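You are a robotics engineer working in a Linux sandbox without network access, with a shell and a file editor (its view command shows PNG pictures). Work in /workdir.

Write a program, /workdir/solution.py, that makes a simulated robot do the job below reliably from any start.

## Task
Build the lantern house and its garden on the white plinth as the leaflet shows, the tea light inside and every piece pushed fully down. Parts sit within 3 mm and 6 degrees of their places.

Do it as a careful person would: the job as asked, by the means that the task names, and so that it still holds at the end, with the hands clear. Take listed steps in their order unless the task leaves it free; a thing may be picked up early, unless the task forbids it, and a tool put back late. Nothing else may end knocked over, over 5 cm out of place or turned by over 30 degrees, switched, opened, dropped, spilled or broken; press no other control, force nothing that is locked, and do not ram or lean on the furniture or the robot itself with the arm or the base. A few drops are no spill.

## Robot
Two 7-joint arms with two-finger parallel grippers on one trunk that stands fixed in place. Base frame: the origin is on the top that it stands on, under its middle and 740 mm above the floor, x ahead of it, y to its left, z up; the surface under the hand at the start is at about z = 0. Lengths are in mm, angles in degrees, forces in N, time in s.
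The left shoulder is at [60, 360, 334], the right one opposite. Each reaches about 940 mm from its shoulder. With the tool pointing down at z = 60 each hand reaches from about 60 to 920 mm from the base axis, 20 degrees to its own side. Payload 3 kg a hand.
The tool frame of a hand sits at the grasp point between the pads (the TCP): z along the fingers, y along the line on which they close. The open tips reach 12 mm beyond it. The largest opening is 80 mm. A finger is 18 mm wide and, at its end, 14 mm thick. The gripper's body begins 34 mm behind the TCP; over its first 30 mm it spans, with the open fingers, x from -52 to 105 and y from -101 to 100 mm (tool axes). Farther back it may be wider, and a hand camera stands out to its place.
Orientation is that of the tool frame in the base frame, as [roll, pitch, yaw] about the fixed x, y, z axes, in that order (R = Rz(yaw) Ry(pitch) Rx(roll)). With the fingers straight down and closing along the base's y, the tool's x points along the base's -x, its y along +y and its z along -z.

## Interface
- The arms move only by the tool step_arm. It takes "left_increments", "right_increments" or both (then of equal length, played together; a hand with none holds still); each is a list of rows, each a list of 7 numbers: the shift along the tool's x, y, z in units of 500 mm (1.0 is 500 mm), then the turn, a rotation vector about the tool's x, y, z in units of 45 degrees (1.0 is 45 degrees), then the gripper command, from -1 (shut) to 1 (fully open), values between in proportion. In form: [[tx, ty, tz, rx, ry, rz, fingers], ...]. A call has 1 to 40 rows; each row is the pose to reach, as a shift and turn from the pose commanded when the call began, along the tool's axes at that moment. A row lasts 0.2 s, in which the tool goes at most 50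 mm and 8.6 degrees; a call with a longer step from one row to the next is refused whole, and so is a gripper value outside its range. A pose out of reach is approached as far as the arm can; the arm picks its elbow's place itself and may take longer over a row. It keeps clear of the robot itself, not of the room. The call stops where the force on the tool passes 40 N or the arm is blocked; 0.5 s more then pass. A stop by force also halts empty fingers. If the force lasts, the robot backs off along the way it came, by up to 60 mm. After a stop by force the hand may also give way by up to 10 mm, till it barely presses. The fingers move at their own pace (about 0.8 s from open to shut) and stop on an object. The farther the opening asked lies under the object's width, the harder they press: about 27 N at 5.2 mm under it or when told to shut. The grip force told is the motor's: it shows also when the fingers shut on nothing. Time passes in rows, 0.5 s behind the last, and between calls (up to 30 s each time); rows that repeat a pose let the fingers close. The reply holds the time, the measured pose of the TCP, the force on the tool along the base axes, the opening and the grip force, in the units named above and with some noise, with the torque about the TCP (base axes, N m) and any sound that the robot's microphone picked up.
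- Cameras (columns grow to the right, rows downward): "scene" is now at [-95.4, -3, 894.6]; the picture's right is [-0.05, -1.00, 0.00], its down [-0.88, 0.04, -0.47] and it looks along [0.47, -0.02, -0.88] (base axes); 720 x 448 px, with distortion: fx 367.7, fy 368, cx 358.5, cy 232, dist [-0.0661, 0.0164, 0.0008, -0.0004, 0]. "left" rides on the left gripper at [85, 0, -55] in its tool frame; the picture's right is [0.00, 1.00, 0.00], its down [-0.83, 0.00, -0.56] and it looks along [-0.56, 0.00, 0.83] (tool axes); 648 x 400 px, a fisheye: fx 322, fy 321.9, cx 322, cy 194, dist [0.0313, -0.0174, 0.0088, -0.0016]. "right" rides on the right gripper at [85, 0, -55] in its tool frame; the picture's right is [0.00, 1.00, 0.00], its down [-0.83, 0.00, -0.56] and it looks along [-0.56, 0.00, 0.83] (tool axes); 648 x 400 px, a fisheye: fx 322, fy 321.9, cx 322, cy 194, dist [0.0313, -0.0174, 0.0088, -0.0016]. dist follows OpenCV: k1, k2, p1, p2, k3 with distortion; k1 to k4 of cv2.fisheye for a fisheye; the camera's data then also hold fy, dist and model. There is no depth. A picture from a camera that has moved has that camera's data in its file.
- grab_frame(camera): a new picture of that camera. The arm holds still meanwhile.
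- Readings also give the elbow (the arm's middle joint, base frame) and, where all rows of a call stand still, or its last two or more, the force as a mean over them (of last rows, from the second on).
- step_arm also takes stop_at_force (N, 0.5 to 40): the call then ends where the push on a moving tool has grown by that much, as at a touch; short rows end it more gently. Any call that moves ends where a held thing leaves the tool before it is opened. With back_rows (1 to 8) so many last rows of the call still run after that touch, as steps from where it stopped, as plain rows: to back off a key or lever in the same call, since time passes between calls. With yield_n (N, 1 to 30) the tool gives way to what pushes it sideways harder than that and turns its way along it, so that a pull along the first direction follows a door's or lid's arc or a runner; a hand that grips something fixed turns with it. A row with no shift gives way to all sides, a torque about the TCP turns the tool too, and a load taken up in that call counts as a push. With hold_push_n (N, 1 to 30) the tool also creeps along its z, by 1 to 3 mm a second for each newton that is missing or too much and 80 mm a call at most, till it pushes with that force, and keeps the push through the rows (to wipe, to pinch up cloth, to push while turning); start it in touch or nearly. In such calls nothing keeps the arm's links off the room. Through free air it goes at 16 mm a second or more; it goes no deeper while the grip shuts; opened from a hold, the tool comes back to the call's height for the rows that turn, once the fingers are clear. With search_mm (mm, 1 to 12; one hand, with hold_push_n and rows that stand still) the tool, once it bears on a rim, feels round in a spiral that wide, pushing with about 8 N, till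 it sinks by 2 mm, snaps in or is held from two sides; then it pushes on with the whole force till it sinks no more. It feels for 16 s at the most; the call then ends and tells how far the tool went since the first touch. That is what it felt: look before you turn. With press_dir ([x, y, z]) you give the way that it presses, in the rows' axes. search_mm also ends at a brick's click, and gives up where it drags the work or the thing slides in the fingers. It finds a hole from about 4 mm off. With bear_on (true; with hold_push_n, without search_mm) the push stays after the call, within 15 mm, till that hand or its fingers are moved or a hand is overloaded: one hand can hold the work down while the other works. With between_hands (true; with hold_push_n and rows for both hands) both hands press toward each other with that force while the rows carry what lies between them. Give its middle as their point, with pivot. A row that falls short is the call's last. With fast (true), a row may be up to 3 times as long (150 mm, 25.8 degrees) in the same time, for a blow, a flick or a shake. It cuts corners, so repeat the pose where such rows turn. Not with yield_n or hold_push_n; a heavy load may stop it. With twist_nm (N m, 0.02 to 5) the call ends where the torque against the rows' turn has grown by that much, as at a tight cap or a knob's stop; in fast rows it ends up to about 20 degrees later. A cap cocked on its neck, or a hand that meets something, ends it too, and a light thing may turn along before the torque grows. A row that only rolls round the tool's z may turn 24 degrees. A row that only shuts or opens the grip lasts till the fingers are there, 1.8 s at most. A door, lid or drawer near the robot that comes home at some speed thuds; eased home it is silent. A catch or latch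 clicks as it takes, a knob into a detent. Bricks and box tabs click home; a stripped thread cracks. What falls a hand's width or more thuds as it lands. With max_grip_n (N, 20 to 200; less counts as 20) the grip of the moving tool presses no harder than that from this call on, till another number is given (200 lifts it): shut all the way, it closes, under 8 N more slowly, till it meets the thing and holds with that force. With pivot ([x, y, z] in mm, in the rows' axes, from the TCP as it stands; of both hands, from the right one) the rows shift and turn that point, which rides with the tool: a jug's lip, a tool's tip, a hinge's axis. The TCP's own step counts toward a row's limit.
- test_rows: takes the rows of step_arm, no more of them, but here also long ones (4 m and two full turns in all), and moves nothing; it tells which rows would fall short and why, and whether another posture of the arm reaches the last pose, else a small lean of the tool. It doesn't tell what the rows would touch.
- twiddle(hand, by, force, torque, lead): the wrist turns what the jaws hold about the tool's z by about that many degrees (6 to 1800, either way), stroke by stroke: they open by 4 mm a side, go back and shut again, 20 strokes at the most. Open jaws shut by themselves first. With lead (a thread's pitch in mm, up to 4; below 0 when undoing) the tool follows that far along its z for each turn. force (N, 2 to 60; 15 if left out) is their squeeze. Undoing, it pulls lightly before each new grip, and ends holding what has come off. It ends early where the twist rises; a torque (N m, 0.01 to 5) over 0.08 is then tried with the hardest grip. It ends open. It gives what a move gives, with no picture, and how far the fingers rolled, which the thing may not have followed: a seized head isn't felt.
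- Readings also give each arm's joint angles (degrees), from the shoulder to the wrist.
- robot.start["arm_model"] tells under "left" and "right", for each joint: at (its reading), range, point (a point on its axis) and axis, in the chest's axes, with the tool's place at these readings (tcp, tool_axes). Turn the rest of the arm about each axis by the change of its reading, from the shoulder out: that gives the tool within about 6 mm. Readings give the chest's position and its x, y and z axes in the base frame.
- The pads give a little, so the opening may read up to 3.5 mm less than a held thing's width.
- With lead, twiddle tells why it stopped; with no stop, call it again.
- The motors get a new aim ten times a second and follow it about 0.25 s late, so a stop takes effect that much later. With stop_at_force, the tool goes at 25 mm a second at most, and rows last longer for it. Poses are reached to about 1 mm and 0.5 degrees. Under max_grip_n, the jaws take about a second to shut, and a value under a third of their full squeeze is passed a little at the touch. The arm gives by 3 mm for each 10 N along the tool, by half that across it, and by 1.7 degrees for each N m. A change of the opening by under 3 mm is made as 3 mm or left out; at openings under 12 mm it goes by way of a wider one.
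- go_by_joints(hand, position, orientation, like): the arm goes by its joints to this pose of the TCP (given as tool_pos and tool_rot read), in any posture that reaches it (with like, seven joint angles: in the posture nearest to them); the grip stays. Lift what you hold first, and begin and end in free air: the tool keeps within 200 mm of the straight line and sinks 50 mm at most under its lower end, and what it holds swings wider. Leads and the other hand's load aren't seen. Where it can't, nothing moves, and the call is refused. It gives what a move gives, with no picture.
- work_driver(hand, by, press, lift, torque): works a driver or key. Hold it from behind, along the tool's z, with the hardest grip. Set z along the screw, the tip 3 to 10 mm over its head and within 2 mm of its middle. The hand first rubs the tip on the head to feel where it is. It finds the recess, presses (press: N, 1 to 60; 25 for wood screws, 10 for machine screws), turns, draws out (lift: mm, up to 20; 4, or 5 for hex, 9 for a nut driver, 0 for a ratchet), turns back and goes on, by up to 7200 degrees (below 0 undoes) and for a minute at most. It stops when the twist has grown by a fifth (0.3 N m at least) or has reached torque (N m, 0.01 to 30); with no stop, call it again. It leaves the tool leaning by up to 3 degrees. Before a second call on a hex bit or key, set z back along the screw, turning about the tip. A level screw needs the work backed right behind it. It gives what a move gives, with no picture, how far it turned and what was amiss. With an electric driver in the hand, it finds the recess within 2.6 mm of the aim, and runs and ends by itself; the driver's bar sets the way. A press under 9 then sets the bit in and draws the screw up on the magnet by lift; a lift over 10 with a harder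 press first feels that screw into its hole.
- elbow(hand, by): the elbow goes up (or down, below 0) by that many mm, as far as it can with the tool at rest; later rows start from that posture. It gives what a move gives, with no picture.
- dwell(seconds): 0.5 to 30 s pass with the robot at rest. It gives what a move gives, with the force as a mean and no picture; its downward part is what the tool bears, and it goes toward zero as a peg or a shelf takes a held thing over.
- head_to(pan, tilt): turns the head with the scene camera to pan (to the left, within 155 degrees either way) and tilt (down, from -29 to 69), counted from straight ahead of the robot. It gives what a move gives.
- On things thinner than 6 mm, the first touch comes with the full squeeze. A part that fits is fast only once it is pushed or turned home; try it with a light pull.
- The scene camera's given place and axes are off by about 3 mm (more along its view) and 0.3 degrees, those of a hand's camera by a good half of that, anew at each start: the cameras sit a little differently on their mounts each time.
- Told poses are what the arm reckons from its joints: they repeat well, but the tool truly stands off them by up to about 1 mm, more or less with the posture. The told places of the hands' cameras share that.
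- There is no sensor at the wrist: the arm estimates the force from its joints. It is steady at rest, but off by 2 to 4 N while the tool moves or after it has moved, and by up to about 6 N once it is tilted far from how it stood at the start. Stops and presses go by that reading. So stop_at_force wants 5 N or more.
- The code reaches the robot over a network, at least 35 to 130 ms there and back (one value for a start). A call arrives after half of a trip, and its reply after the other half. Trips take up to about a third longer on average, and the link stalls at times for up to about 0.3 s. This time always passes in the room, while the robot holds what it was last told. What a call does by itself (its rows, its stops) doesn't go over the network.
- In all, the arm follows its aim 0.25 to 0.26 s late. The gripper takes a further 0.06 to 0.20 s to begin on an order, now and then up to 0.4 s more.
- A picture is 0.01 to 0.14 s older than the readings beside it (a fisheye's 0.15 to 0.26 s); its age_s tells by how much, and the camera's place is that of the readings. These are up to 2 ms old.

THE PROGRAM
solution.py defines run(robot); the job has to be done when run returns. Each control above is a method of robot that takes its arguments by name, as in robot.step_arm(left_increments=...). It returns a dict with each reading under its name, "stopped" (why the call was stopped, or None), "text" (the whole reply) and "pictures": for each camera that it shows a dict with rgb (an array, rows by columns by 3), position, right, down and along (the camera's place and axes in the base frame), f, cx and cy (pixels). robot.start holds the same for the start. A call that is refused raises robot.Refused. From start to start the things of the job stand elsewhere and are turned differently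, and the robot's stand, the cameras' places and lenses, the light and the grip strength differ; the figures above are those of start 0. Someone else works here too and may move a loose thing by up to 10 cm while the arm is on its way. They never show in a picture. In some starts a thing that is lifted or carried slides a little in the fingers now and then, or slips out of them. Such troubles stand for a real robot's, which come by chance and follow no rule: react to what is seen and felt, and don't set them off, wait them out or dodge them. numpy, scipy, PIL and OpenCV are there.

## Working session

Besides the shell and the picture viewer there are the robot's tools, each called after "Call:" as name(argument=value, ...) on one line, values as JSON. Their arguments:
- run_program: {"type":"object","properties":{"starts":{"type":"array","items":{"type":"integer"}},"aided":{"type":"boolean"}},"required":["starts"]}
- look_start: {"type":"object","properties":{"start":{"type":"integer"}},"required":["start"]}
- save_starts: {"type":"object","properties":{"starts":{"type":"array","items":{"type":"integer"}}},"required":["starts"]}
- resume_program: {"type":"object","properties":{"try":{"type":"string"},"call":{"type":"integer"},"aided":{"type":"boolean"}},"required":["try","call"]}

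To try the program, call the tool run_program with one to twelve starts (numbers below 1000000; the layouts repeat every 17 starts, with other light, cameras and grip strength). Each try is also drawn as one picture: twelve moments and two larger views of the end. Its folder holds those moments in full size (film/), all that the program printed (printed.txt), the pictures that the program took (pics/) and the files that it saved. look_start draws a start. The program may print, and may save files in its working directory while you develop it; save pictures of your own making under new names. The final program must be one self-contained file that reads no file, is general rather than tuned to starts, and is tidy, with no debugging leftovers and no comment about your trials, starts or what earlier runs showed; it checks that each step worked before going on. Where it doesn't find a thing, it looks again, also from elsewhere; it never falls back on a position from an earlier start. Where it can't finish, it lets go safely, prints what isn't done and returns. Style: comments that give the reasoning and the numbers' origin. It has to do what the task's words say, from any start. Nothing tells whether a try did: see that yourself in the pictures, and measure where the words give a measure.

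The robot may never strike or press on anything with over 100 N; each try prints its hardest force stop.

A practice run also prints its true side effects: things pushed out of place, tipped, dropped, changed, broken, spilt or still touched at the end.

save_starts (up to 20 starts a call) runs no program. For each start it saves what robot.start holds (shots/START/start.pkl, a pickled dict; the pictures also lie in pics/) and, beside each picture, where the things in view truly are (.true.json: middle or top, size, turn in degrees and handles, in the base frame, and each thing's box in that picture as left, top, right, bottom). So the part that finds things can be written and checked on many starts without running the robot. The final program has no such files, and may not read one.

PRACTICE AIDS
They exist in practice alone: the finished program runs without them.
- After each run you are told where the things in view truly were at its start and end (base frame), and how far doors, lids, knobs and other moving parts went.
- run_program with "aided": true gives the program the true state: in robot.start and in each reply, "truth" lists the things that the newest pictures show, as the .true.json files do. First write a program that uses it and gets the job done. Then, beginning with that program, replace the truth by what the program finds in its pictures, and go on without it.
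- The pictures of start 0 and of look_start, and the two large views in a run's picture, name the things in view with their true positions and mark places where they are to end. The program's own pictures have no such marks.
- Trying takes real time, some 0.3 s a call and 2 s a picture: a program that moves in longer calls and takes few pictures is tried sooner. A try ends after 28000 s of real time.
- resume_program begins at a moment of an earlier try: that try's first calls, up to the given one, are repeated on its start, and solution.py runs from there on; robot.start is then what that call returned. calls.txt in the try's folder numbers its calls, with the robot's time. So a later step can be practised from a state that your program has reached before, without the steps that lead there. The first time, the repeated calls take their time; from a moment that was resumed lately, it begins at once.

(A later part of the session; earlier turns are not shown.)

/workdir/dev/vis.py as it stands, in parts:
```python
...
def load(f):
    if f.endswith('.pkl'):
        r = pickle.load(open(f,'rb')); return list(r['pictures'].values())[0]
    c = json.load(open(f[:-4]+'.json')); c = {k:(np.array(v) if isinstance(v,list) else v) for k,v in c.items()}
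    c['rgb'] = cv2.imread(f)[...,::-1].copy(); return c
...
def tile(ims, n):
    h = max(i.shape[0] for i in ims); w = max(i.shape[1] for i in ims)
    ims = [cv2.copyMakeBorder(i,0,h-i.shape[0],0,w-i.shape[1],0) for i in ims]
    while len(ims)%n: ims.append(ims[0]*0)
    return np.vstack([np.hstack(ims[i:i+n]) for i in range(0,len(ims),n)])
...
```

```bash
cd /workdir; cat dev/d_motion.py
```

```text
# ---------------------------------------------------------------------------
# The arms: kinematics, clearance and motion
# ---------------------------------------------------------------------------

def hand_boxes(opening):
    """The hand as boxes (low corner, high corner) in the tool frame.

    The outer bounds are the gripper's stated ones; how they split into body,
    side box and camera is measured in a side view of the hand.
    """
    half = opening / 2
    return np.array([
        [[-9.5, half, -8], [9.5, half + 15, 12]], [[-9.5, -half - 15, -8], [9.5, -half, 12]],      # tips
        [[-10.5, half + 2, -34], [10.5, half + 27, -8]], [[-10.5, -half - 27, -34], [10.5, -half - 2, -8]],
        [[-22, -102, -104], [22, 102, -34]],     # body
        [[-52, -22, -86], [-22, 22, -40]],       # box on the body's back
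        [[62, -22, -90], [112, 22, -36]],        # camera
        [[22, -12, -106], [90, 12, -62]],        # its bracket
        [[-62, -62, -160], [62, 62, -104]]], float)  # flange and its knob


def box_gap(boxes, points):
    """The least distance from any of the points to any of the boxes; below 0 inside one."""
    if len(points) == 0:
        return np.inf
    beyond = np.maximum(boxes[:, None, 0] - points, points - boxes[:, None, 1])
    return (norm(np.maximum(beyond, 0), axis=-1) + np.minimum(beyond.max(-1), 0)).min()


def box_points(boxes, spacing):
    """Points on the surfaces of boxes."""
    clouds = []
    for low, high in np.asarray(boxes, float):
        steps = [np.linspace(a, b, int(np.ceil((b - a) / spacing)) + 1) for a, b in zip(low, high)]
        grid = np.stack(np.meshgrid(*steps), -1).reshape(-1, 3)
        clouds.append(grid[((grid == low) | (grid == high)).any(1)])
    return np.vstack(clouds)


# The head's foot, bracket and mast, as the hand cameras see them from the side.
MAST = box_points([[[-60, -60, 0], [60, 60, 60]], [[-140, -48, 60], [82, 48, 112]],
                   [[-80, -35, 112], [25, 35, 400]], [[-170, -60, 400], [-10, 60, 950]]], 12)


class Chain:
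    """Kinematics of one arm, for many postures at once, from robot.start["arm_model"]."""

    def __init__(self, model, chest):
        self.at = np.array(model["at"])
        self.low, self.high = np.array(model["range"]).T
        self.point = apply(chest, model["point"])
        self.axis = unit(np.array(model["axis"]) @ chest[:3, :3].T)
        self.tool = chest @ frame(model["tcp"], np.array(model["tool_axes"][2]), model["tool_axes"][0])
        self.skew = np.cross(np.eye(3), self.axis[:, None])
        # The links as balls (link, centre, radius). The forearm's slim half runs on the arm's inner side.
        shoulder, _, upper, elbow, wrist, _, flange = self.point
        inner = -self.axis[5] * np.sign(shoulder[1])
        back = self.axis[4] * np.sign(self.axis[4] @ (elbow - wrist))
        balls = [(0, shoulder - [0, 0, drop], radius) for drop, radius in ((290, 85), (230, 75), (170, 68), (100, 72))]
        balls += [(0, shoulder + side * self.axis[1], 68) for side in (-65, 0, 65)]
        balls += [(2, shoulder + share * (upper - shoulder), 68) for share in (0.3, 0.55, 0.8)]
        balls += [(3, elbow + side * self.axis[3], 65) for side in (-50, 50)]
        balls += [(4, wrist + along * back + out * inner, radius) for along, out, radius in (
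            (320, 0, 62), (230, 0, 62), (150, 50, 55), (75, 85, 48), (0, 75, 58), (0, 0, 55))]
        balls += [(5, flange - up * self.tool[:3, 2], 55) for up in (55, 100, 140)]
        self.ball_link, self.ball_centre, self.ball_radius = (np.array(column) for column in zip(*balls))

    def links(self, postures):
        """How each link has moved from the model's posture (n x 7 x 4 x 4)."""
        angle = np.radians(np.atleast_2d(postures) - self.at)[..., None, None]
        turn = np.eye(3) + np.sin(angle) * self.skew + (1 - np.cos(angle)) * (self.skew @ self.skew)
        links = np.zeros(turn.shape[:2] + (4, 4))
        links[..., :3, :3], links[..., 3, 3] = turn, 1
        links[..., :3, 3] = self.point - (turn @ self.point[..., None])[..., 0]
        for joint in range(1, 7):
            links[:, joint] = links[:, joint - 1] @ links[:, joint]
        return links

    def tools(self, postures):
        return self.links(postures)[:, 6] @ self.tool

    def balls(self, postures):
        links = self.links(postures)[:, self.ball_link]
        return (links[..., :3, :3] @ self.ball_centre[..., None])[..., 0] + links[..., :3, 3]

    def solve(self, goal, postures, rounds):
        """Damped least squares from each posture; gives the postures and which of them reach the goal."""
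        for _ in range(rounds):
            links = self.links(postures)
            tools = links[:, 6] @ self.tool
            axes = (links[..., :3, :3] @ self.axis[..., None])[..., 0]
            points = (links[..., :3, :3] @ self.point[..., None])[..., 0] + links[..., :3, 3]
            # 300 mm of shift weigh as much as a radian of turn.
            jacobian = np.concatenate([np.cross(axes, tools[:, None, :3, 3] - points) / 300, axes], -1)
            turn = Rotation.from_matrix(goal[:3, :3] @ np.swapaxes(tools[:, :3, :3], 1, 2)).as_rotvec()
            error = np.c_[(goal[:3, 3] - tools[:, :3, 3]) / 300, turn]
            if np.abs(error).max() < 1e-4:
                break
            for _ in range(2):  # the second pass does without the joints that press on a limit
                square = np.swapaxes(jacobian, 1, 2) @ jacobian + 1e-3 * np.eye(6)
                step = np.degrees(jacobian @ np.linalg.solve(square, error[..., None]))[..., 0]
                jacobian = jacobian * ~(((postures <= self.low + 1) & (step < 0))
                                        | ((postures >= self.high - 1) & (step > 0)))[..., None]
            step /= np.maximum(1, np.abs(step).max(1, keepdims=True) / 25)
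            postures = np.clip(postures + step, self.low + 1, self.high - 1)
        return postures, norm(error, axis=1) < 2e-3

    def strain(self, postures):
        """A cost that grows near joint limits, with a stretched arm and with a twisted one."""
        room = np.minimum(postures - self.low, self.high - postures)
        return (np.exp(-room / 7).sum(1) * 6 + np.exp(-(postures[:, 3] - 30) / 10) * 4
                + np.clip((18 - postures[:, 5]) / 5, 0, 5) + (postures[:, 2] / 90) ** 2 + (postures[:, 4] / 140) ** 2)


class Arm:
    """One arm: its readings, what it holds, and moves that keep clear of what the room holds."""

    def __init__(self, robot, name, room):
        self.robot, self.name, self.room = robot, name, room
        axes = np.array(robot.start["chest axes"])
        self.chain = Chain(robot.start["arm_model"][name], frame(robot.start["chest position"], axes[2], axes[0]))
        self.side = np.sign(self.chain.point[0, 1])
        self.other = None
        self.load = None       # the thing in the fingers
        self.hold = None       # its pose in the tool frame
        self.random = np.random.default_rng(0)
        self.read(robot.start)
        self.opening = self.width  # as commanded

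    def read(self, reply):
        self.reply = reply
        self.tool = pose(*reply[self.name + "_tool_pos"], *reply[self.name + "_tool_rot"])
        self.posture = np.array(reply[self.name + "_joint angles"])
        self.force = np.array(reply[self.name + "_contact_force"])
        self.width = reply[self.name + "_width"]

    def call(self, control, **arguments):
        reply = control(**arguments)
        self.read(reply)
        self.other.read(reply)
        return reply["stopped"]

    # Straight moves

    def follow(self, goals, **options):
        """One row per pose; gives the reason if the call was stopped."""
        rows = [[*(between(self.tool, goal) / [500, 500, 500, 45, 45, 45]).tolist(), float(self.opening / 40 - 1)]
                for goal in goals]
        return self.call(self.robot.step_arm, **{self.name + "_increments": rows}, **options)

    def line(self, goal, pace=25.0, **options):
        """A straight move of at most pace mm and 6 degrees a row."""
        distance, angle = apart(self.tool, goal)
        count = int(min(39, max(distance / pace, angle / 6))) + 1
        step = between(self.tool, goal)
        return self.follow([self.tool @ twist(step * (i + 1) / count) for i in range(count)], **options)

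    def move(self, goal, pace=25.0):
        """A straight move through free air, checked."""
        self.check(goal, self.line(goal, pace))

    def check(self, goal, stopped):
        distance, angle = apart(self.tool, goal)
        if stopped or distance > 6 or angle > 3:
            raise Trouble(f"the {self.name} arm did not arrive ({stopped or 'out of reach'})")

    def settle(self, goal, point=(0, 0, 0), within=0.2):
        """Corrects until this point of the tool frame is where the goal wants it."""
        for _ in range(5):
            if norm(spot(goal, point) - spot(self.tool, point)) < within and apart(self.tool, goal)[1] < 0.3:
                break
            self.follow([goal, goal])

    def fingers(self, opening, **options):
        self.opening = float(np.clip(opening, 0, 80))
        self.follow([self.tool], **options)

    # Planned moves

    def clearance(self, postures):
        """The free distance round hand, load and links in each posture."""
        chain, other = self.chain, self.other
        hand = apply(chain.tools(postures), self.outline())
        balls = chain.balls(postures)
        tree = cKDTree(np.vstack([self.room.points(), apply(other.tool, other.outline())]))
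        moving = chain.ball_link >= 2
        gaps = [tree.query(hand, distance_upper_bound=60)[0].min(1), self.room.inside(hand).min(1),
                (tree.query(balls[:, moving], distance_upper_bound=130)[0] - chain.ball_radius[moving]).min(1),
                (self.room.inside(balls[:, moving]) - chain.ball_radius[moving]).min(1)]
        theirs = other.chain.balls(other.posture)
        gaps.append((distances(balls, theirs) - chain.ball_radius[:, None] - other.chain.ball_radius).min((1, 2)))
        gaps.append((distances(hand, theirs) - other.chain.ball_radius).min((1, 2)))
        trunk = chain.ball_link <= 2
        gaps.append((distances(hand, balls[:, trunk]) - chain.ball_radius[trunk]).min((1, 2)) - 25)
        gaps.append((distances(balls[:, -4:], balls[:, trunk]) - chain.ball_radius[trunk]).min((1, 2)) - 70)
        foot = chain.ball_link == 0
        forearm = (distances(balls[:, -7:-4], balls[:, foot]) - chain.ball_radius[-7:-4, None] - chain.ball_radius[foot])
        gaps.append(4 * (forearm.min((1, 2)) - 4))
        return np.min(gaps, 0)

    def outline(self):
        """Points on the hand and its load, in the tool frame."""
        points = box_points(hand_boxes(self.width), 30)
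        return points if self.load is None else np.vstack([points, apply(self.hold, self.load.shape.sparse)])

    def best_posture(self, goals, margin=6.0):
        """(cost, posture at the first pose) for running straight through these poses, or None."""
        chain = self.chain
        reach = goals[-1][:3, 3] - chain.point[0]
        seeds = [np.degrees(np.arctan2(reach[1], reach[0])) * chain.axis[0, 2], 10, 0, 125, 0, 50, -45]
        seeds = seeds + self.random.normal(size=(48, 7)) * [45, 30, 45, 20, 55, 25, 90]
        seeds[0] = self.posture
        # The last pose is the tightest, so the postures are found there and followed back.
        postures, reached = chain.solve(goals[-1], np.clip(seeds, chain.low, chain.high), 30)
        postures, costs = postures[reached], np.zeros(reached.sum())
        for goal in goals[::-1]:
            if len(postures) == 0:
                return None
            before = postures
            postures, reached = chain.solve(goal, postures, 8)
            gap = self.clearance(postures)
            costs = np.maximum(costs, chain.strain(postures) + np.abs(postures - before).max(1) / 60)
            fit = reached & (gap > (margin if goal is goals[0] else -np.inf)) & self.links_clear(postures)
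            postures, costs = postures[fit], costs[fit]
        if len(postures) == 0:
            return None
        costs += np.abs(postures - self.posture).max(1) / 150
        return costs.min(), postures[costs.argmin()]

    def links_clear(self, postures):
        """Whether the links behind the hand keep 15 mm from the room and the other arm."""
        chain, other = self.chain, self.other
        moving = chain.ball_link >= 2
        balls, radius = chain.balls(postures)[:, moving], chain.ball_radius[moving]
        near = np.minimum(cKDTree(self.room.points()).query(balls)[0], self.room.inside(balls))
        near = np.minimum(near, (distances(balls, other.chain.balls(other.posture)) - other.chain.ball_radius).min(2))
        return (near - radius).min(1) > 15

    def route(self, goal):
        """Postures that lead to the goal posture along free, straight lines in joint space."""
        start = self.posture
        ends = np.array([start, goal])
        end_gap, end_place = self.clearance(ends), self.chain.tools(ends)[:, :3, 3]

        def free(postures):
            # 35 mm of room on the way; near an end no more than that end itself has.
            away = distances(self.chain.tools(postures)[:, :3, 3], end_place)
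            return self.clearance(postures) > np.minimum(35, (np.minimum(0.75 * end_gap, 1.2 * end_gap) - 1 + away / 8).min(1))

        def open_way(a, b):
            way = np.linspace(a, b, int(np.abs(a - b).max() / 2.5) + 3)
            return free(way[2::6]).all() and free(way).all()

        if open_way(start, goal):
            return [goal]
        from_start, to_goal = [], []
        for spread in (12, 25, 45):
            vias = start + self.random.random((120, 1)) * (goal - start) + self.random.normal(size=(120, 7)) * spread
            vias = np.clip(vias, self.chain.low + 5, self.chain.high - 5)
            vias = vias[free(vias)]
            for via in vias[np.argsort(norm(vias - start, axis=1) + norm(vias - goal, axis=1))][:25]:
                first, second = open_way(start, via), open_way(via, goal)
                if first and second:
                    return [via, goal]
                from_start += [via] * int(first)
                to_goal += [via] * int(second)
            pairs = sorted(itertools.product(from_start, to_goal), key=lambda pair: norm(pair[0] - pair[1]))
            for first, second in pairs[:40]:
                if open_way(first, second):
                    return [first, second, goal]
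        raise Trouble(f"the {self.name} arm finds no free way")

    def swing(self, posture):
        """Goes by the joints, in pieces whose bow stays well inside what go_by_joints allows."""
        start = self.posture
        way = self.chain.tools(np.linspace(start, posture, 9))
        places, goal = way[:, :3, 3], way[-1]
        bow = norm(places - np.linspace(places[0], places[-1], 9), axis=1).max()
        if bow < 130 and places[:, 2].min() > places[[0, -1], 2].min() - 30:
            angles = Rotation.from_matrix(goal[:3, :3]).as_euler("xyz", degrees=True)
            try:
                stopped = self.call(self.robot.go_by_joints, hand=self.name, position=goal[:3, 3].tolist(),
                                    orientation=angles.tolist(), like=posture.tolist())
                return self.check(goal, stopped)
            except self.robot.Refused:
                print('REFUSED', self.name, start, posture, self.other.posture)  # DEV
                if np.abs(posture - start).max() < 20:  # over so short a piece, rows keep the posture too
                    return self.check(goal, self.follow(way[1:]))
        self.swing((start + posture) / 2)
        return self.swing(posture)

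    def travel(self, posture):
        for via in self.route(posture):
            self.swing(via)

    def reach(self, goals):
        """Goes to the first pose, in a posture from which it can run straight through the others."""
        best = self.best_posture(goals)
        if best is None:
            raise Trouble(f"the {self.name} arm cannot reach there")
        self.travel(best[1])


def distances(first, second):
    """All distances between two sets of points (... x n x m)."""
    squares = (first ** 2).sum(-1)[..., None] + (second ** 2).sum(-1)[..., None, :]
    return np.sqrt(np.maximum(squares - 2 * first @ np.swapaxes(second, -1, -2), 0))
```

```bash
cd /workdir; cat dev/x_aid.py; cat dev/vis.py; cat dev/e5.py; cat dev/e8.py; cat dev/t1.py
```

```text
import sys, pickle, time
np.set_printoptions(precision=2, suppress=True, linewidth=200)
class AidRoom:
    def __init__(s, truth):
        s.t = truth; P = [MAST]
        for t in truth:
            T = pose(*t['centre'], yaw=t['yaw']); h = np.array(t['size']) / 2
            if 'leaflet' in t['name']:
                u, v = np.meshgrid(np.linspace(-210, 210, 30), np.linspace(0, 1, 25))
                P.append(apply(T, np.c_[u.ravel(), -96.5 + v.ravel() * 165, -133 + v.ravel() * 265])); s.wall = t['centre'][0] + 115
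            else: P.append(apply(T, box_points([[-h, h]], 12)))
        s.P = np.vstack(P)
    def points(s): return s.P
    def inside(s, p): return np.minimum(p[..., 2], s.wall - p[..., 0])
def arms(robot, room):
    L, R = Arm(robot, 'left', room), Arm(robot, 'right', room); L.other, R.other = R, L
    return L, R
def extra(rep):
    return [l for l in rep['text'].split('\n') if not l.startswith(('left', 'right', 'chest', 'head', 'time'))]
def show(a, tag, goal=None):
    print(tag, a.name[0], 't', a.reply['time'], 'p', a.tool[:3, 3], '' if goal is None else f'err {between(goal, a.tool)}', 'f', a.force, 'w', a.width, 'q', a.posture.round().astype(int), extra(a.reply))
def snap(a, tag, cam=None):
    rep = a.robot.grab_frame(camera=cam or a.name); rep['last'] = a.reply
    pickle.dump(rep, open(tag + '.pkl', 'wb')); return rep
MOUNT = frame([85, 0, -55], np.array([-0.5636, 0, 0.826]), [0, 1, 0])
def view(target, dist, yaw, pitch):
    T = pose(yaw=yaw, pitch=-pitch) @ DOWN
    T[:3, 3] = np.array(target) - spot(T @ MOUNT, [0, 0, dist]); return T
import numpy as np, cv2, pickle, json, glob
def load(f):
    if f.endswith('.pkl'):
        r = pickle.load(open(f,'rb')); return list(r['pictures'].values())[0]
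    c = json.load(open(f[:-4]+'.json')); c = {k:(np.array(v) if isinstance(v,list) else v) for k,v in c.items()}
    c['rgb'] = cv2.imread(f)[...,::-1].copy(); return c
def project(c, P):
    P = np.asarray(P, float); d = P - c['position']
    x, y, z = d @ c['right'], d @ c['down'], d @ c['along']
    k = c['dist']
    if c['model'] == 'fisheye':
        r = np.hypot(x, y) + 1e-9; t = np.arctan2(r, z); t2 = t*t
        s = t*(1+t2*(k[0]+t2*(k[1]+t2*(k[2]+t2*k[3]))))/r
        u, v = x*s, y*s
    else:
        a, b = x/z, y/z; r2 = a*a+b*b; s = 1+r2*(k[0]+r2*(k[1]+r2*k[4]))
        u = a*s+2*k[2]*a*b+k[3]*(r2+2*a*a); v = b*s+k[2]*(r2+2*b*b)+2*k[3]*a*b
    return np.stack([c['f']*u+c['cx'], c['fy']*v+c['cy']], -1)
def rect(c, o, ex, ey, xr, yr, res, grid=0, gain=1.0):
    xs = np.arange(xr[0], xr[1], 1/res); ys = np.arange(yr[1], yr[0], -1/res)
    P = np.array(o,float) + xs[None,:,None]*np.array(ex,float) + ys[:,None,None]*np.array(ey,float)
    uv = project(c, P).astype(np.float32)
    im = cv2.remap(c['rgb'], uv[...,0], uv[...,1], cv2.INTER_CUBIC)[...,::-1].copy()
    if gain != 1: im = (255*(im/255.)**(1/gain)).astype(np.uint8)
    if grid:
        ov = im.copy()
        for x in range(int(np.ceil(xr[0]/grid))*grid, int(xr[1]), grid):
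            u = int(round((x-xr[0])*res)); cv2.line(ov,(u,0),(u,im.shape[0]),(255,255,0),1)
        for y in range(int(np.ceil(yr[0]/grid))*grid, int(yr[1]), grid):
            v = int(round((yr[1]-y)*res)); cv2.line(ov,(0,v),(im.shape[1],v),(255,255,0),1)
        im = cv2.addWeighted(im,0.75,ov,0.25,0)
        for x in range(int(np.ceil(xr[0]/grid))*grid, int(xr[1]), grid):
            cv2.putText(im,str(x),(int((x-xr[0])*res)+1,12),0,0.38,(0,255,255),1)
        for y in range(int(np.ceil(yr[0]/grid))*grid, int(yr[1]), grid):
            cv2.putText(im,str(y),(0,int((yr[1]-y)*res)-1),0,0.38,(0,255,255),1)
    return im
def tile(ims, n):
    h = max(i.shape[0] for i in ims); w = max(i.shape[1] for i in ims)
    ims = [cv2.copyMakeBorder(i,0,h-i.shape[0],0,w-i.shape[1],0) for i in ims]
    while len(ims)%n: ims.append(ims[0]*0)
    return np.vstack([np.hstack(ims[i:i+n]) for i in range(0,len(ims),n)])
from scipy.spatial.transform import Rotation as Rot
def held(f, hand, z, off, xr, yr, res, gain=1.6):
    r=pickle.load(open(f,'rb'))['last']; p=np.array(r[hand+'_tool_pos']); s = 1 if hand=='left' else -1
    return rect(load(f),p+[0,-s*off,-z],[s,0,0],[0,0,1],xr,yr,res,10,gain)
def run(robot):
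    sys.stdout = open('log.txt', 'w')
    truth = TRUTH
    room = AidRoom(truth + [dict(name='h', centre=[373, 34, 65], size=[100, 100, 130], yaw=-86)])
    L, R = arms(robot, room)
    P = pose(352.5, 31, 0, yaw=-86.2)
    def go(a, goals):
        a.reach(goals)
    go(L, [pose(380, 480, 300) @ DOWN]); go(R, [pose(380, -480, 300) @ DOWN])
    def part(A, B, name, x, y, yaw, z, seat, depth, op=30, turns=(0,), search=3, push=15):
        print('=====', name)
        G = pose(x, y, z + 8, yaw=yaw) @ DOWN
        A.fingers(op); go(A, [raised(G, 60), G]); A.move(raised(G, 30)); A.line(G, 10, stop_at_force=10); show(A, ' at', G)
        A.fingers(0); show(A, ' shut', G)
        A.line(raised(G, 20), 5); A.move(raised(G, 75))
        for k in turns:
            go(A, [pose(370, 110 * A.side, 290, yaw=k) @ DOWN]); snap(A, name + str(k), B.name)
        opts = [P @ seat @ pose(z=z, yaw=k) @ DOWN for k in (0, 180)]
        S = max(opts, key=lambda T: -T[0, 0] + 0.5 * A.side * T[1, 0])
        H = S.copy(); H[2, 3] = 280
        go(A, [H, S]); A.move(raised(S, depth + 10)); A.move(raised(S, depth + 3)); show(A, ' hover', S); snap(A, name + '_hover')
        A.line(S, 2, stop_at_force=6); show(A, ' touch', S)
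        A.follow([A.tool] * 8, hold_push_n=5); show(A, ' light', S)
        if search and A.tool[2, 3] > S[2, 3] + 2: A.follow([A.tool] * 3, hold_push_n=push, search_mm=search); show(A, ' search', S)
        A.follow([A.tool] * 8, hold_push_n=push); show(A, ' push', S)
        snap(A, name + '_in')
        A.line(raised(A.tool, push * 0.3), 2); show(A, ' relax', S)
        A.fingers(op if op > 30 else 16); A.move(raised(A.tool, 60)); rep = snap(A, name + '_after')
        print([(t['name'], t['centre'], t['yaw'], t['tilt'], t['foot_top_z']) for t in rep['truth'] if norm(np.array(t['centre'][:2]) - S[:2, 3]) < 12 or 'plinth' in t['name']])
        A.move(H)
    go(R, [view([370, 110, 255], 240, 90, 40)])
    def left(*a, **k):
        pass
    class Shy:
        pass
    # observer steps aside after each picture
    import builtins
    global snap
    snap0 = snap
    def snap(a, tag, cam=None):
        if cam:
            B = a.other; B.fingers(80); go(B, [view([370, 110 * a.side, 262], 235, 90 * a.side, 48)])
        r = snap0(a, tag, cam)
        if cam: go(B, [pose(380, 480 * B.side, 300) @ DOWN])
        return r
    go(R, [pose(380, -480, 300) @ DOWN])
    #part(L, R, 'door', 440, 295, -90, 88, pose(0, -15, 6), 12, turns=())
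    #part(L, R, 'blue', 505, 295, -90, 88, pose(0, 57, 6), 12)
    part(L, R, 'wall', 375, 295, -90, 52, pose(40, 21, 18, yaw=90), 70)
    go(L, [pose(380, 480, 300) @ DOWN])
    part(R, L, 'roof', 440, -210, 0, 62, pose(0, 21, 72, yaw=90), 25, 20, (0, -90), 0, 6)
    part(R, L, 'chim', 347, -217, 100, 40, pose(0, 21, 111), 25, 45, (0, -90), 0, 10)
    go(R, [pose(380, -480, 300) @ DOWN])
    part(L, R, 'dark', 440, 425, -90, 54, pose(102, 39, 6), 12)
    go(L, [pose(380, 480, 300) @ DOWN])
    G = pose(440, -335, 78, yaw=90) @ DOWN
    for name, x, y, z, op in [('pale', 440, -335, 80, 30), ('snow', 346, -161, 74, 50), ('fence', 370, -335, 48, 30)]:
        G = pose(x, y, z, yaw=90) @ DOWN
        R.fingers(op); go(R, [raised(G, 60), G]); R.line(G, 10, stop_at_force=10); R.fingers(0); show(R, name); R.move(raised(G, 70))
        go(R, [pose(370, -110, 290) @ DOWN]); snap(R, name + '0', 'left')
        D = pose({'pale': 560, 'snow': 480, 'fence': 400}[name], -500, z + 40) @ DOWN
        go(R, [D]); R.fingers(80); R.move(raised(D, 60)); snap(R, name + '_drop'); show(R, 'dropped')
def run(robot):
    sys.stdout = open('log.txt', 'w')
    truth = robot.start['truth']
    if not any('leaflet' in t['name'] for t in truth):
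        truth = truth + [dict(name='leaflet', centre=[630, -105, 133], size=[420, 193, 265], yaw=-90)]
    L, R = arms(robot, AidRoom(truth))
    park = lambda a: a.reach([pose(330, 560 * a.side, 370, yaw=35 * a.side) @ DOWN])
    for a in (L, R):
        a.move(raised(a.tool, 370 - a.tool[2, 3])); park(a); show(a, 'park')
    robot.head_to(pan=0, tilt=63)
    snap(L, 'scene', 'scene')
    P = np.array([t for t in truth if 'plinth' in t['name']][0]['centre'])
    def look(a, eye, target, rolls, tag):
        eye, target = np.array(eye, float), np.array(target, float); opts = []
        for r in rolls:
            T = frame(eye, target - eye, [0, 1, 0]) @ pose(yaw=r * a.side) @ inverse(MOUNT)
            b = a.best_posture([T], 25)
            if b: opts.append((b[0], r, b[1]))
        if not opts: print('NONE', tag); return
        c, r, q = min(opts, key=lambda o: o[0]); a.travel(q); show(a, f'{tag} {c:.1f} {r}'); snap(a, tag)
    for a in (L, R):
        s = a.side; n = a.name[0]
        look(a, [330, 500 * s, 370], [380, 420 * s, 0], [0, 30, -30], n + '0')
        look(a, [400, 330 * s, 360], [250, 330 * s, 0], [0, 45, -45, 90, -90, 180], n + '1')
        look(a, [300, 130 * s, 350], [380, 280 * s, 0], [0, 45, -45], n + '2')
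        look(a, P + [-70, 40 * s, 250], P, [0], n + '3')
        look(a, P + [0, 150 * s, 200], P, [90], n + '4')
        look(a, P + [110, 0, 220], P, [170], n + '5')
        park(a)
import json
class Fake:
    def __init__(s, n):
        s.start = pickle.load(open(f'shots/{n}/start.pkl', 'rb')); s.start['truth'] = json.load(open(f'shots/{n}/pics/000_scene.true.json'))['things']
robot = Fake(8)
L, R = arms(robot, AidRoom(robot.start['truth']))
L.posture=np.array([ 48.2,-20.7,-7.2,154.1,79.,34.9,-113.6]); L.tool=L.chain.tools(L.posture)[0]; R.width=3
Q=np.linspace([85.6,8.8,-105.8,149.6,33.2,79.4,-69.7],[37.49,-23.13,1.41,149.34,0.69,53.79,38.37],12)
print(R.clearance(Q)); print(R.chain.tools(Q)[:,:3,3].T)
```

```bash
cd /workdir; cat > /tmp/v1.py <<'E'
import sys; sys.path.insert(0,'dev')
from vis import *
d='runs/015_start1/'
ims=[load(d+n+'.pkl')['rgb'][...,::-1] for n in ['scene','l0','l1','l2','r0','r1','r2','r3','r4']]
cv2.imwrite('/tmp/a.png',tile(ims,3))
r=pickle.load(open(d+'r1.pkl','rb'))
print(r.keys()); print({k:(v if k!='rgb' else v.shape) for k,v in r['pictures']['right'].items()})
for t in r['truth']: print(t)
E
python3 /tmp/v1.py
```

```text
dict_keys(['stopped', 'text', 'taken', 'truth', 'pictures', 'last'])
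{'position': array([ 400. , -330.5,  359.7]), 'right': array([-2.e-04,  1.e+00, -8.e-04]), 'down': array([ 9.233e-01, -1.000e-04, -3.841e-01]), 'along': array([-3.841e-01, -9.000e-04, -9.233e-01]), 'f': 322.0, 'cx': 322.0, 'cy': 194.0, 'fy': 321.9, 'dist': array([ 0.0313, -0.0174,  0.0088, -0.0016]), 'model': 'fisheye', 'age_s': 0.209, 'rgb': (400, 648, 3)}
{'name': 'house plinth', 'centre': [293.0, -21.0, 11.0], 'size': [280.0, 170.0, 22.0], 'yaw': 1.0, 'tilt': 0, 'foot_top_z': [0.0, 22.0]}
{'name': 'battery tea light', 'centre': [218.0, 243.0, 24.0], 'size': [38.0, 38.0, 38.0], 'yaw': 114.0, 'tilt': 19, 'foot_top_z': [-2.0, 50.0]}
{'name': 'door gable', 'centre': [440.0, 245.0, 62.0], 'size': [100.0, 4.0, 108.0], 'yaw': -90.0, 'tilt': 0, 'foot_top_z': [8.0, 116.0]}
{'name': 'window gable', 'centre': [505.0, 245.0, 62.0], 'size': [100.0, 4.0, 108.0], 'yaw': -90.0, 'tilt': 0, 'foot_top_z': [8.0, 116.0]}
{'name': 'side wall', 'centre': [310.0, 245.0, 36.0], 'size': [92.0, 4.0, 56.0], 'yaw': -90.0, 'tilt': 0, 'foot_top_z': [8.0, 64.0]}
{'name': 'dark fir half', 'centre': [375.0, 375.0, 47.0], 'size': [56.0, 4.0, 78.0], 'yaw': -90.0, 'tilt': 0, 'foot_top_z': [8.0, 86.0]}
{'name': 'pale fir half', 'centre': [440.0, -385.0, 48.0], 'size': [56.0, 4.0, 80.0], 'yaw': -90.0, 'tilt': 0, 'foot_top_z': [8.0, 88.0]}
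{'name': 'picket fence', 'centre': [310.0, -385.0, 28.0], 'size': [58.0, 4.0, 40.0], 'yaw': -90.0, 'tilt': 0, 'foot_top_z': [8.0, 48.0]}
{'name': 'side wall', 'centre': [375.0, 245.0, 36.0], 'size': [92.0, 4.0, 56.0], 'yaw': -90.0, 'tilt': 0, 'foot_top_z': [8.0, 64.0]}
{'name': 'dark fir half', 'centre': [440.0, 375.0, 47.0], 'size': [56.0, 4.0, 78.0], 'yaw': -90.0, 'tilt': 0, 'foot_top_z': [8.0, 86.0]}
{'name': 'pale fir half', 'centre': [500.0, -385.0, 48.0], 'size': [56.0, 4.0, 80.0], 'yaw': -90.0, 'tilt': 0, 'foot_top_z': [8.0, 88.0]}
{'name': 'picket fence', 'centre': [370.0, -385.0, 28.0], 'size': [58.0, 4.0, 40.0], 'yaw': -90.0, 'tilt': 0, 'foot_top_z': [8.0, 48.0]}
{'name': 'house roof', 'centre': [440.0, -260.0, 41.0], 'size': [120.0, 108.0, 65.0], 'yaw': -90.0, 'tilt': 0, 'foot_top_z': [8.0, 73.0]}
{'name': 'brick chimney', 'centre': [551.0, -341.0, 12.0], 'size': [25.0, 25.0, 44.0], 'yaw': -122.0, 'tilt': 88, 'foot_top_z': [-1.0, 25.0]}
{'name': 'wooden snowman', 'centre': [334.0, -150.0, 13.0], 'size': [26.0, 26.0, 68.0], 'yaw': -21.0, 'tilt': 94, 'foot_top_z': [-7.0, 32.0]}
{'name': 'parts board', 'centre': [380.0, -310.0, 10.0], 'size': [260.0, 300.0, 20.0], 'yaw': -90.0, 'tilt': 0, 'foot_top_z': [0.0, 20.0]}
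```

View /tmp/a.png

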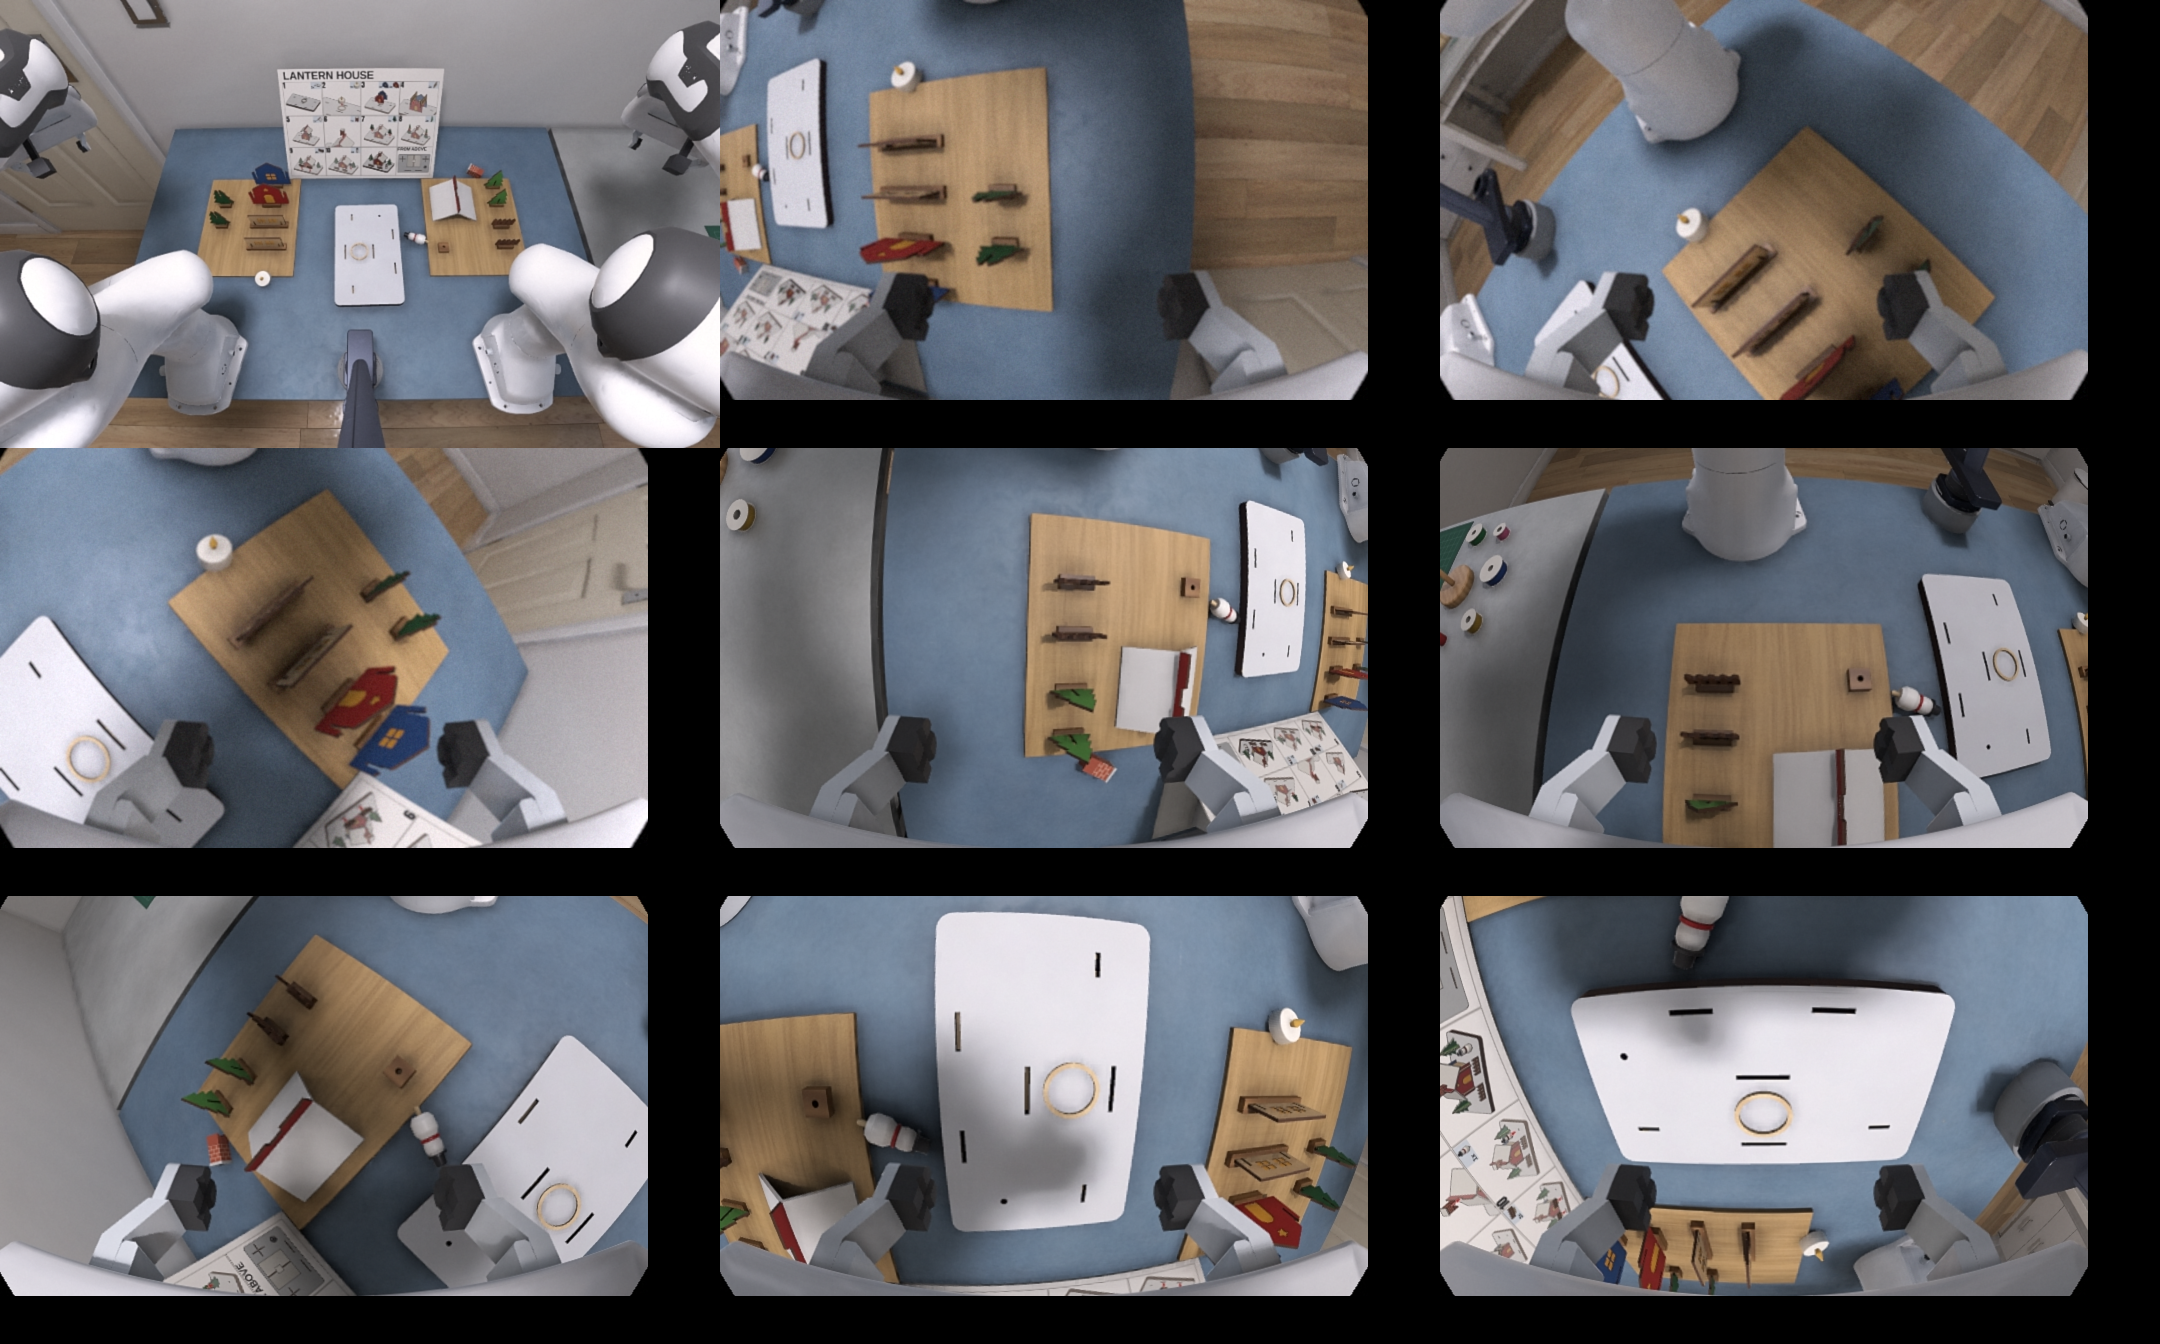

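```bash
cd /workdir; cat > /tmp/v1.py <<'E'
import sys; sys.path.insert(0,'dev')
from vis import *
ims=[load(f'runs/015_start{n}/scene.pkl')['rgb'][40:420,120:620,::-1] for n in [4,6,7,9,10,15,16]]
ims.append(load('shots/2/pics/000_scene.png')['rgb'][40:420,120:620,::-1])
cv2.imwrite('/tmp/a.png',tile(ims,4))
E
python3 /tmp/v1.py; ls runs/009_start8 runs/012_start8 runs/013_start8 runs/014_start8 | tr '\n' ' '
```

```text
runs/009_start8: blue0.pkl blue_after.pkl blue_hover.pkl blue_in.pkl calls.txt door_after.pkl door_hover.pkl door_in.pkl film film.png log.txt pics printed.txt solution.py  runs/012_start8: calls.txt chim-90.pkl chim0.pkl chim_after.pkl chim_hover.pkl chim_in.pkl dark0.pkl film film.png log.txt pics printed.txt roof-90.pkl roof0.pkl roof_after.pkl roof_hover.pkl roof_in.pkl solution.py wall0.pkl wall_after.pkl wall_hover.pkl wall_in.pkl  runs/013_start8: calls.txt film film.png log.txt pale0.pkl pale_drop.pkl pale_own.pkl pics printed.txt snow0.pkl snow_drop.pkl snow_own.pkl solution.py tea.pkl  runs/014_start8: calls.txt fence0.pkl fence_own.pkl film film.png log.txt pics printed.txt solution.py 
```

View /tmp/a.png

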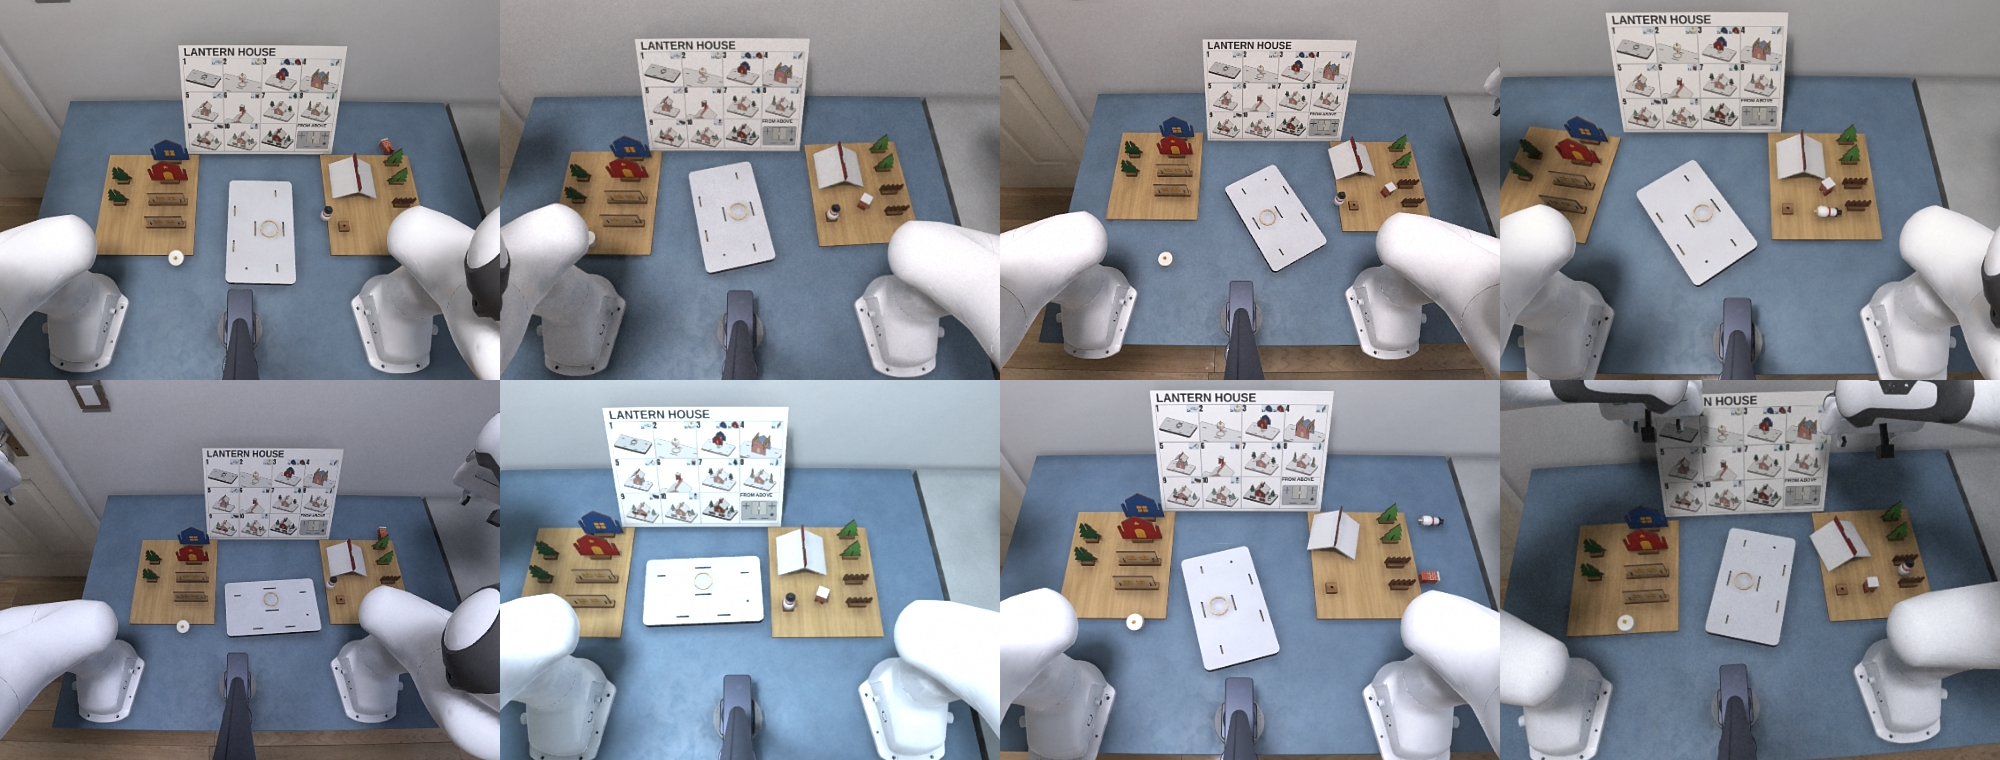

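```bash
cd /workdir; cat > /tmp/v1.py <<'E'
import sys; sys.path.insert(0,'dev')
from vis import *
fs=['009_start8/blue0','009_start8/blue_hover','009_start8/blue_after','012_start8/wall0','012_start8/wall_hover','012_start8/roof_hover','012_start8/chim0','012_start8/chim_after','013_start8/snow0']
ims=[load('runs/'+f+'.pkl')['rgb'][...,::-1] for f in fs]
cv2.imwrite('/tmp/a.png',tile(ims,3))
E
python3 /tmp/v1.py
```

```text
(no output)
```

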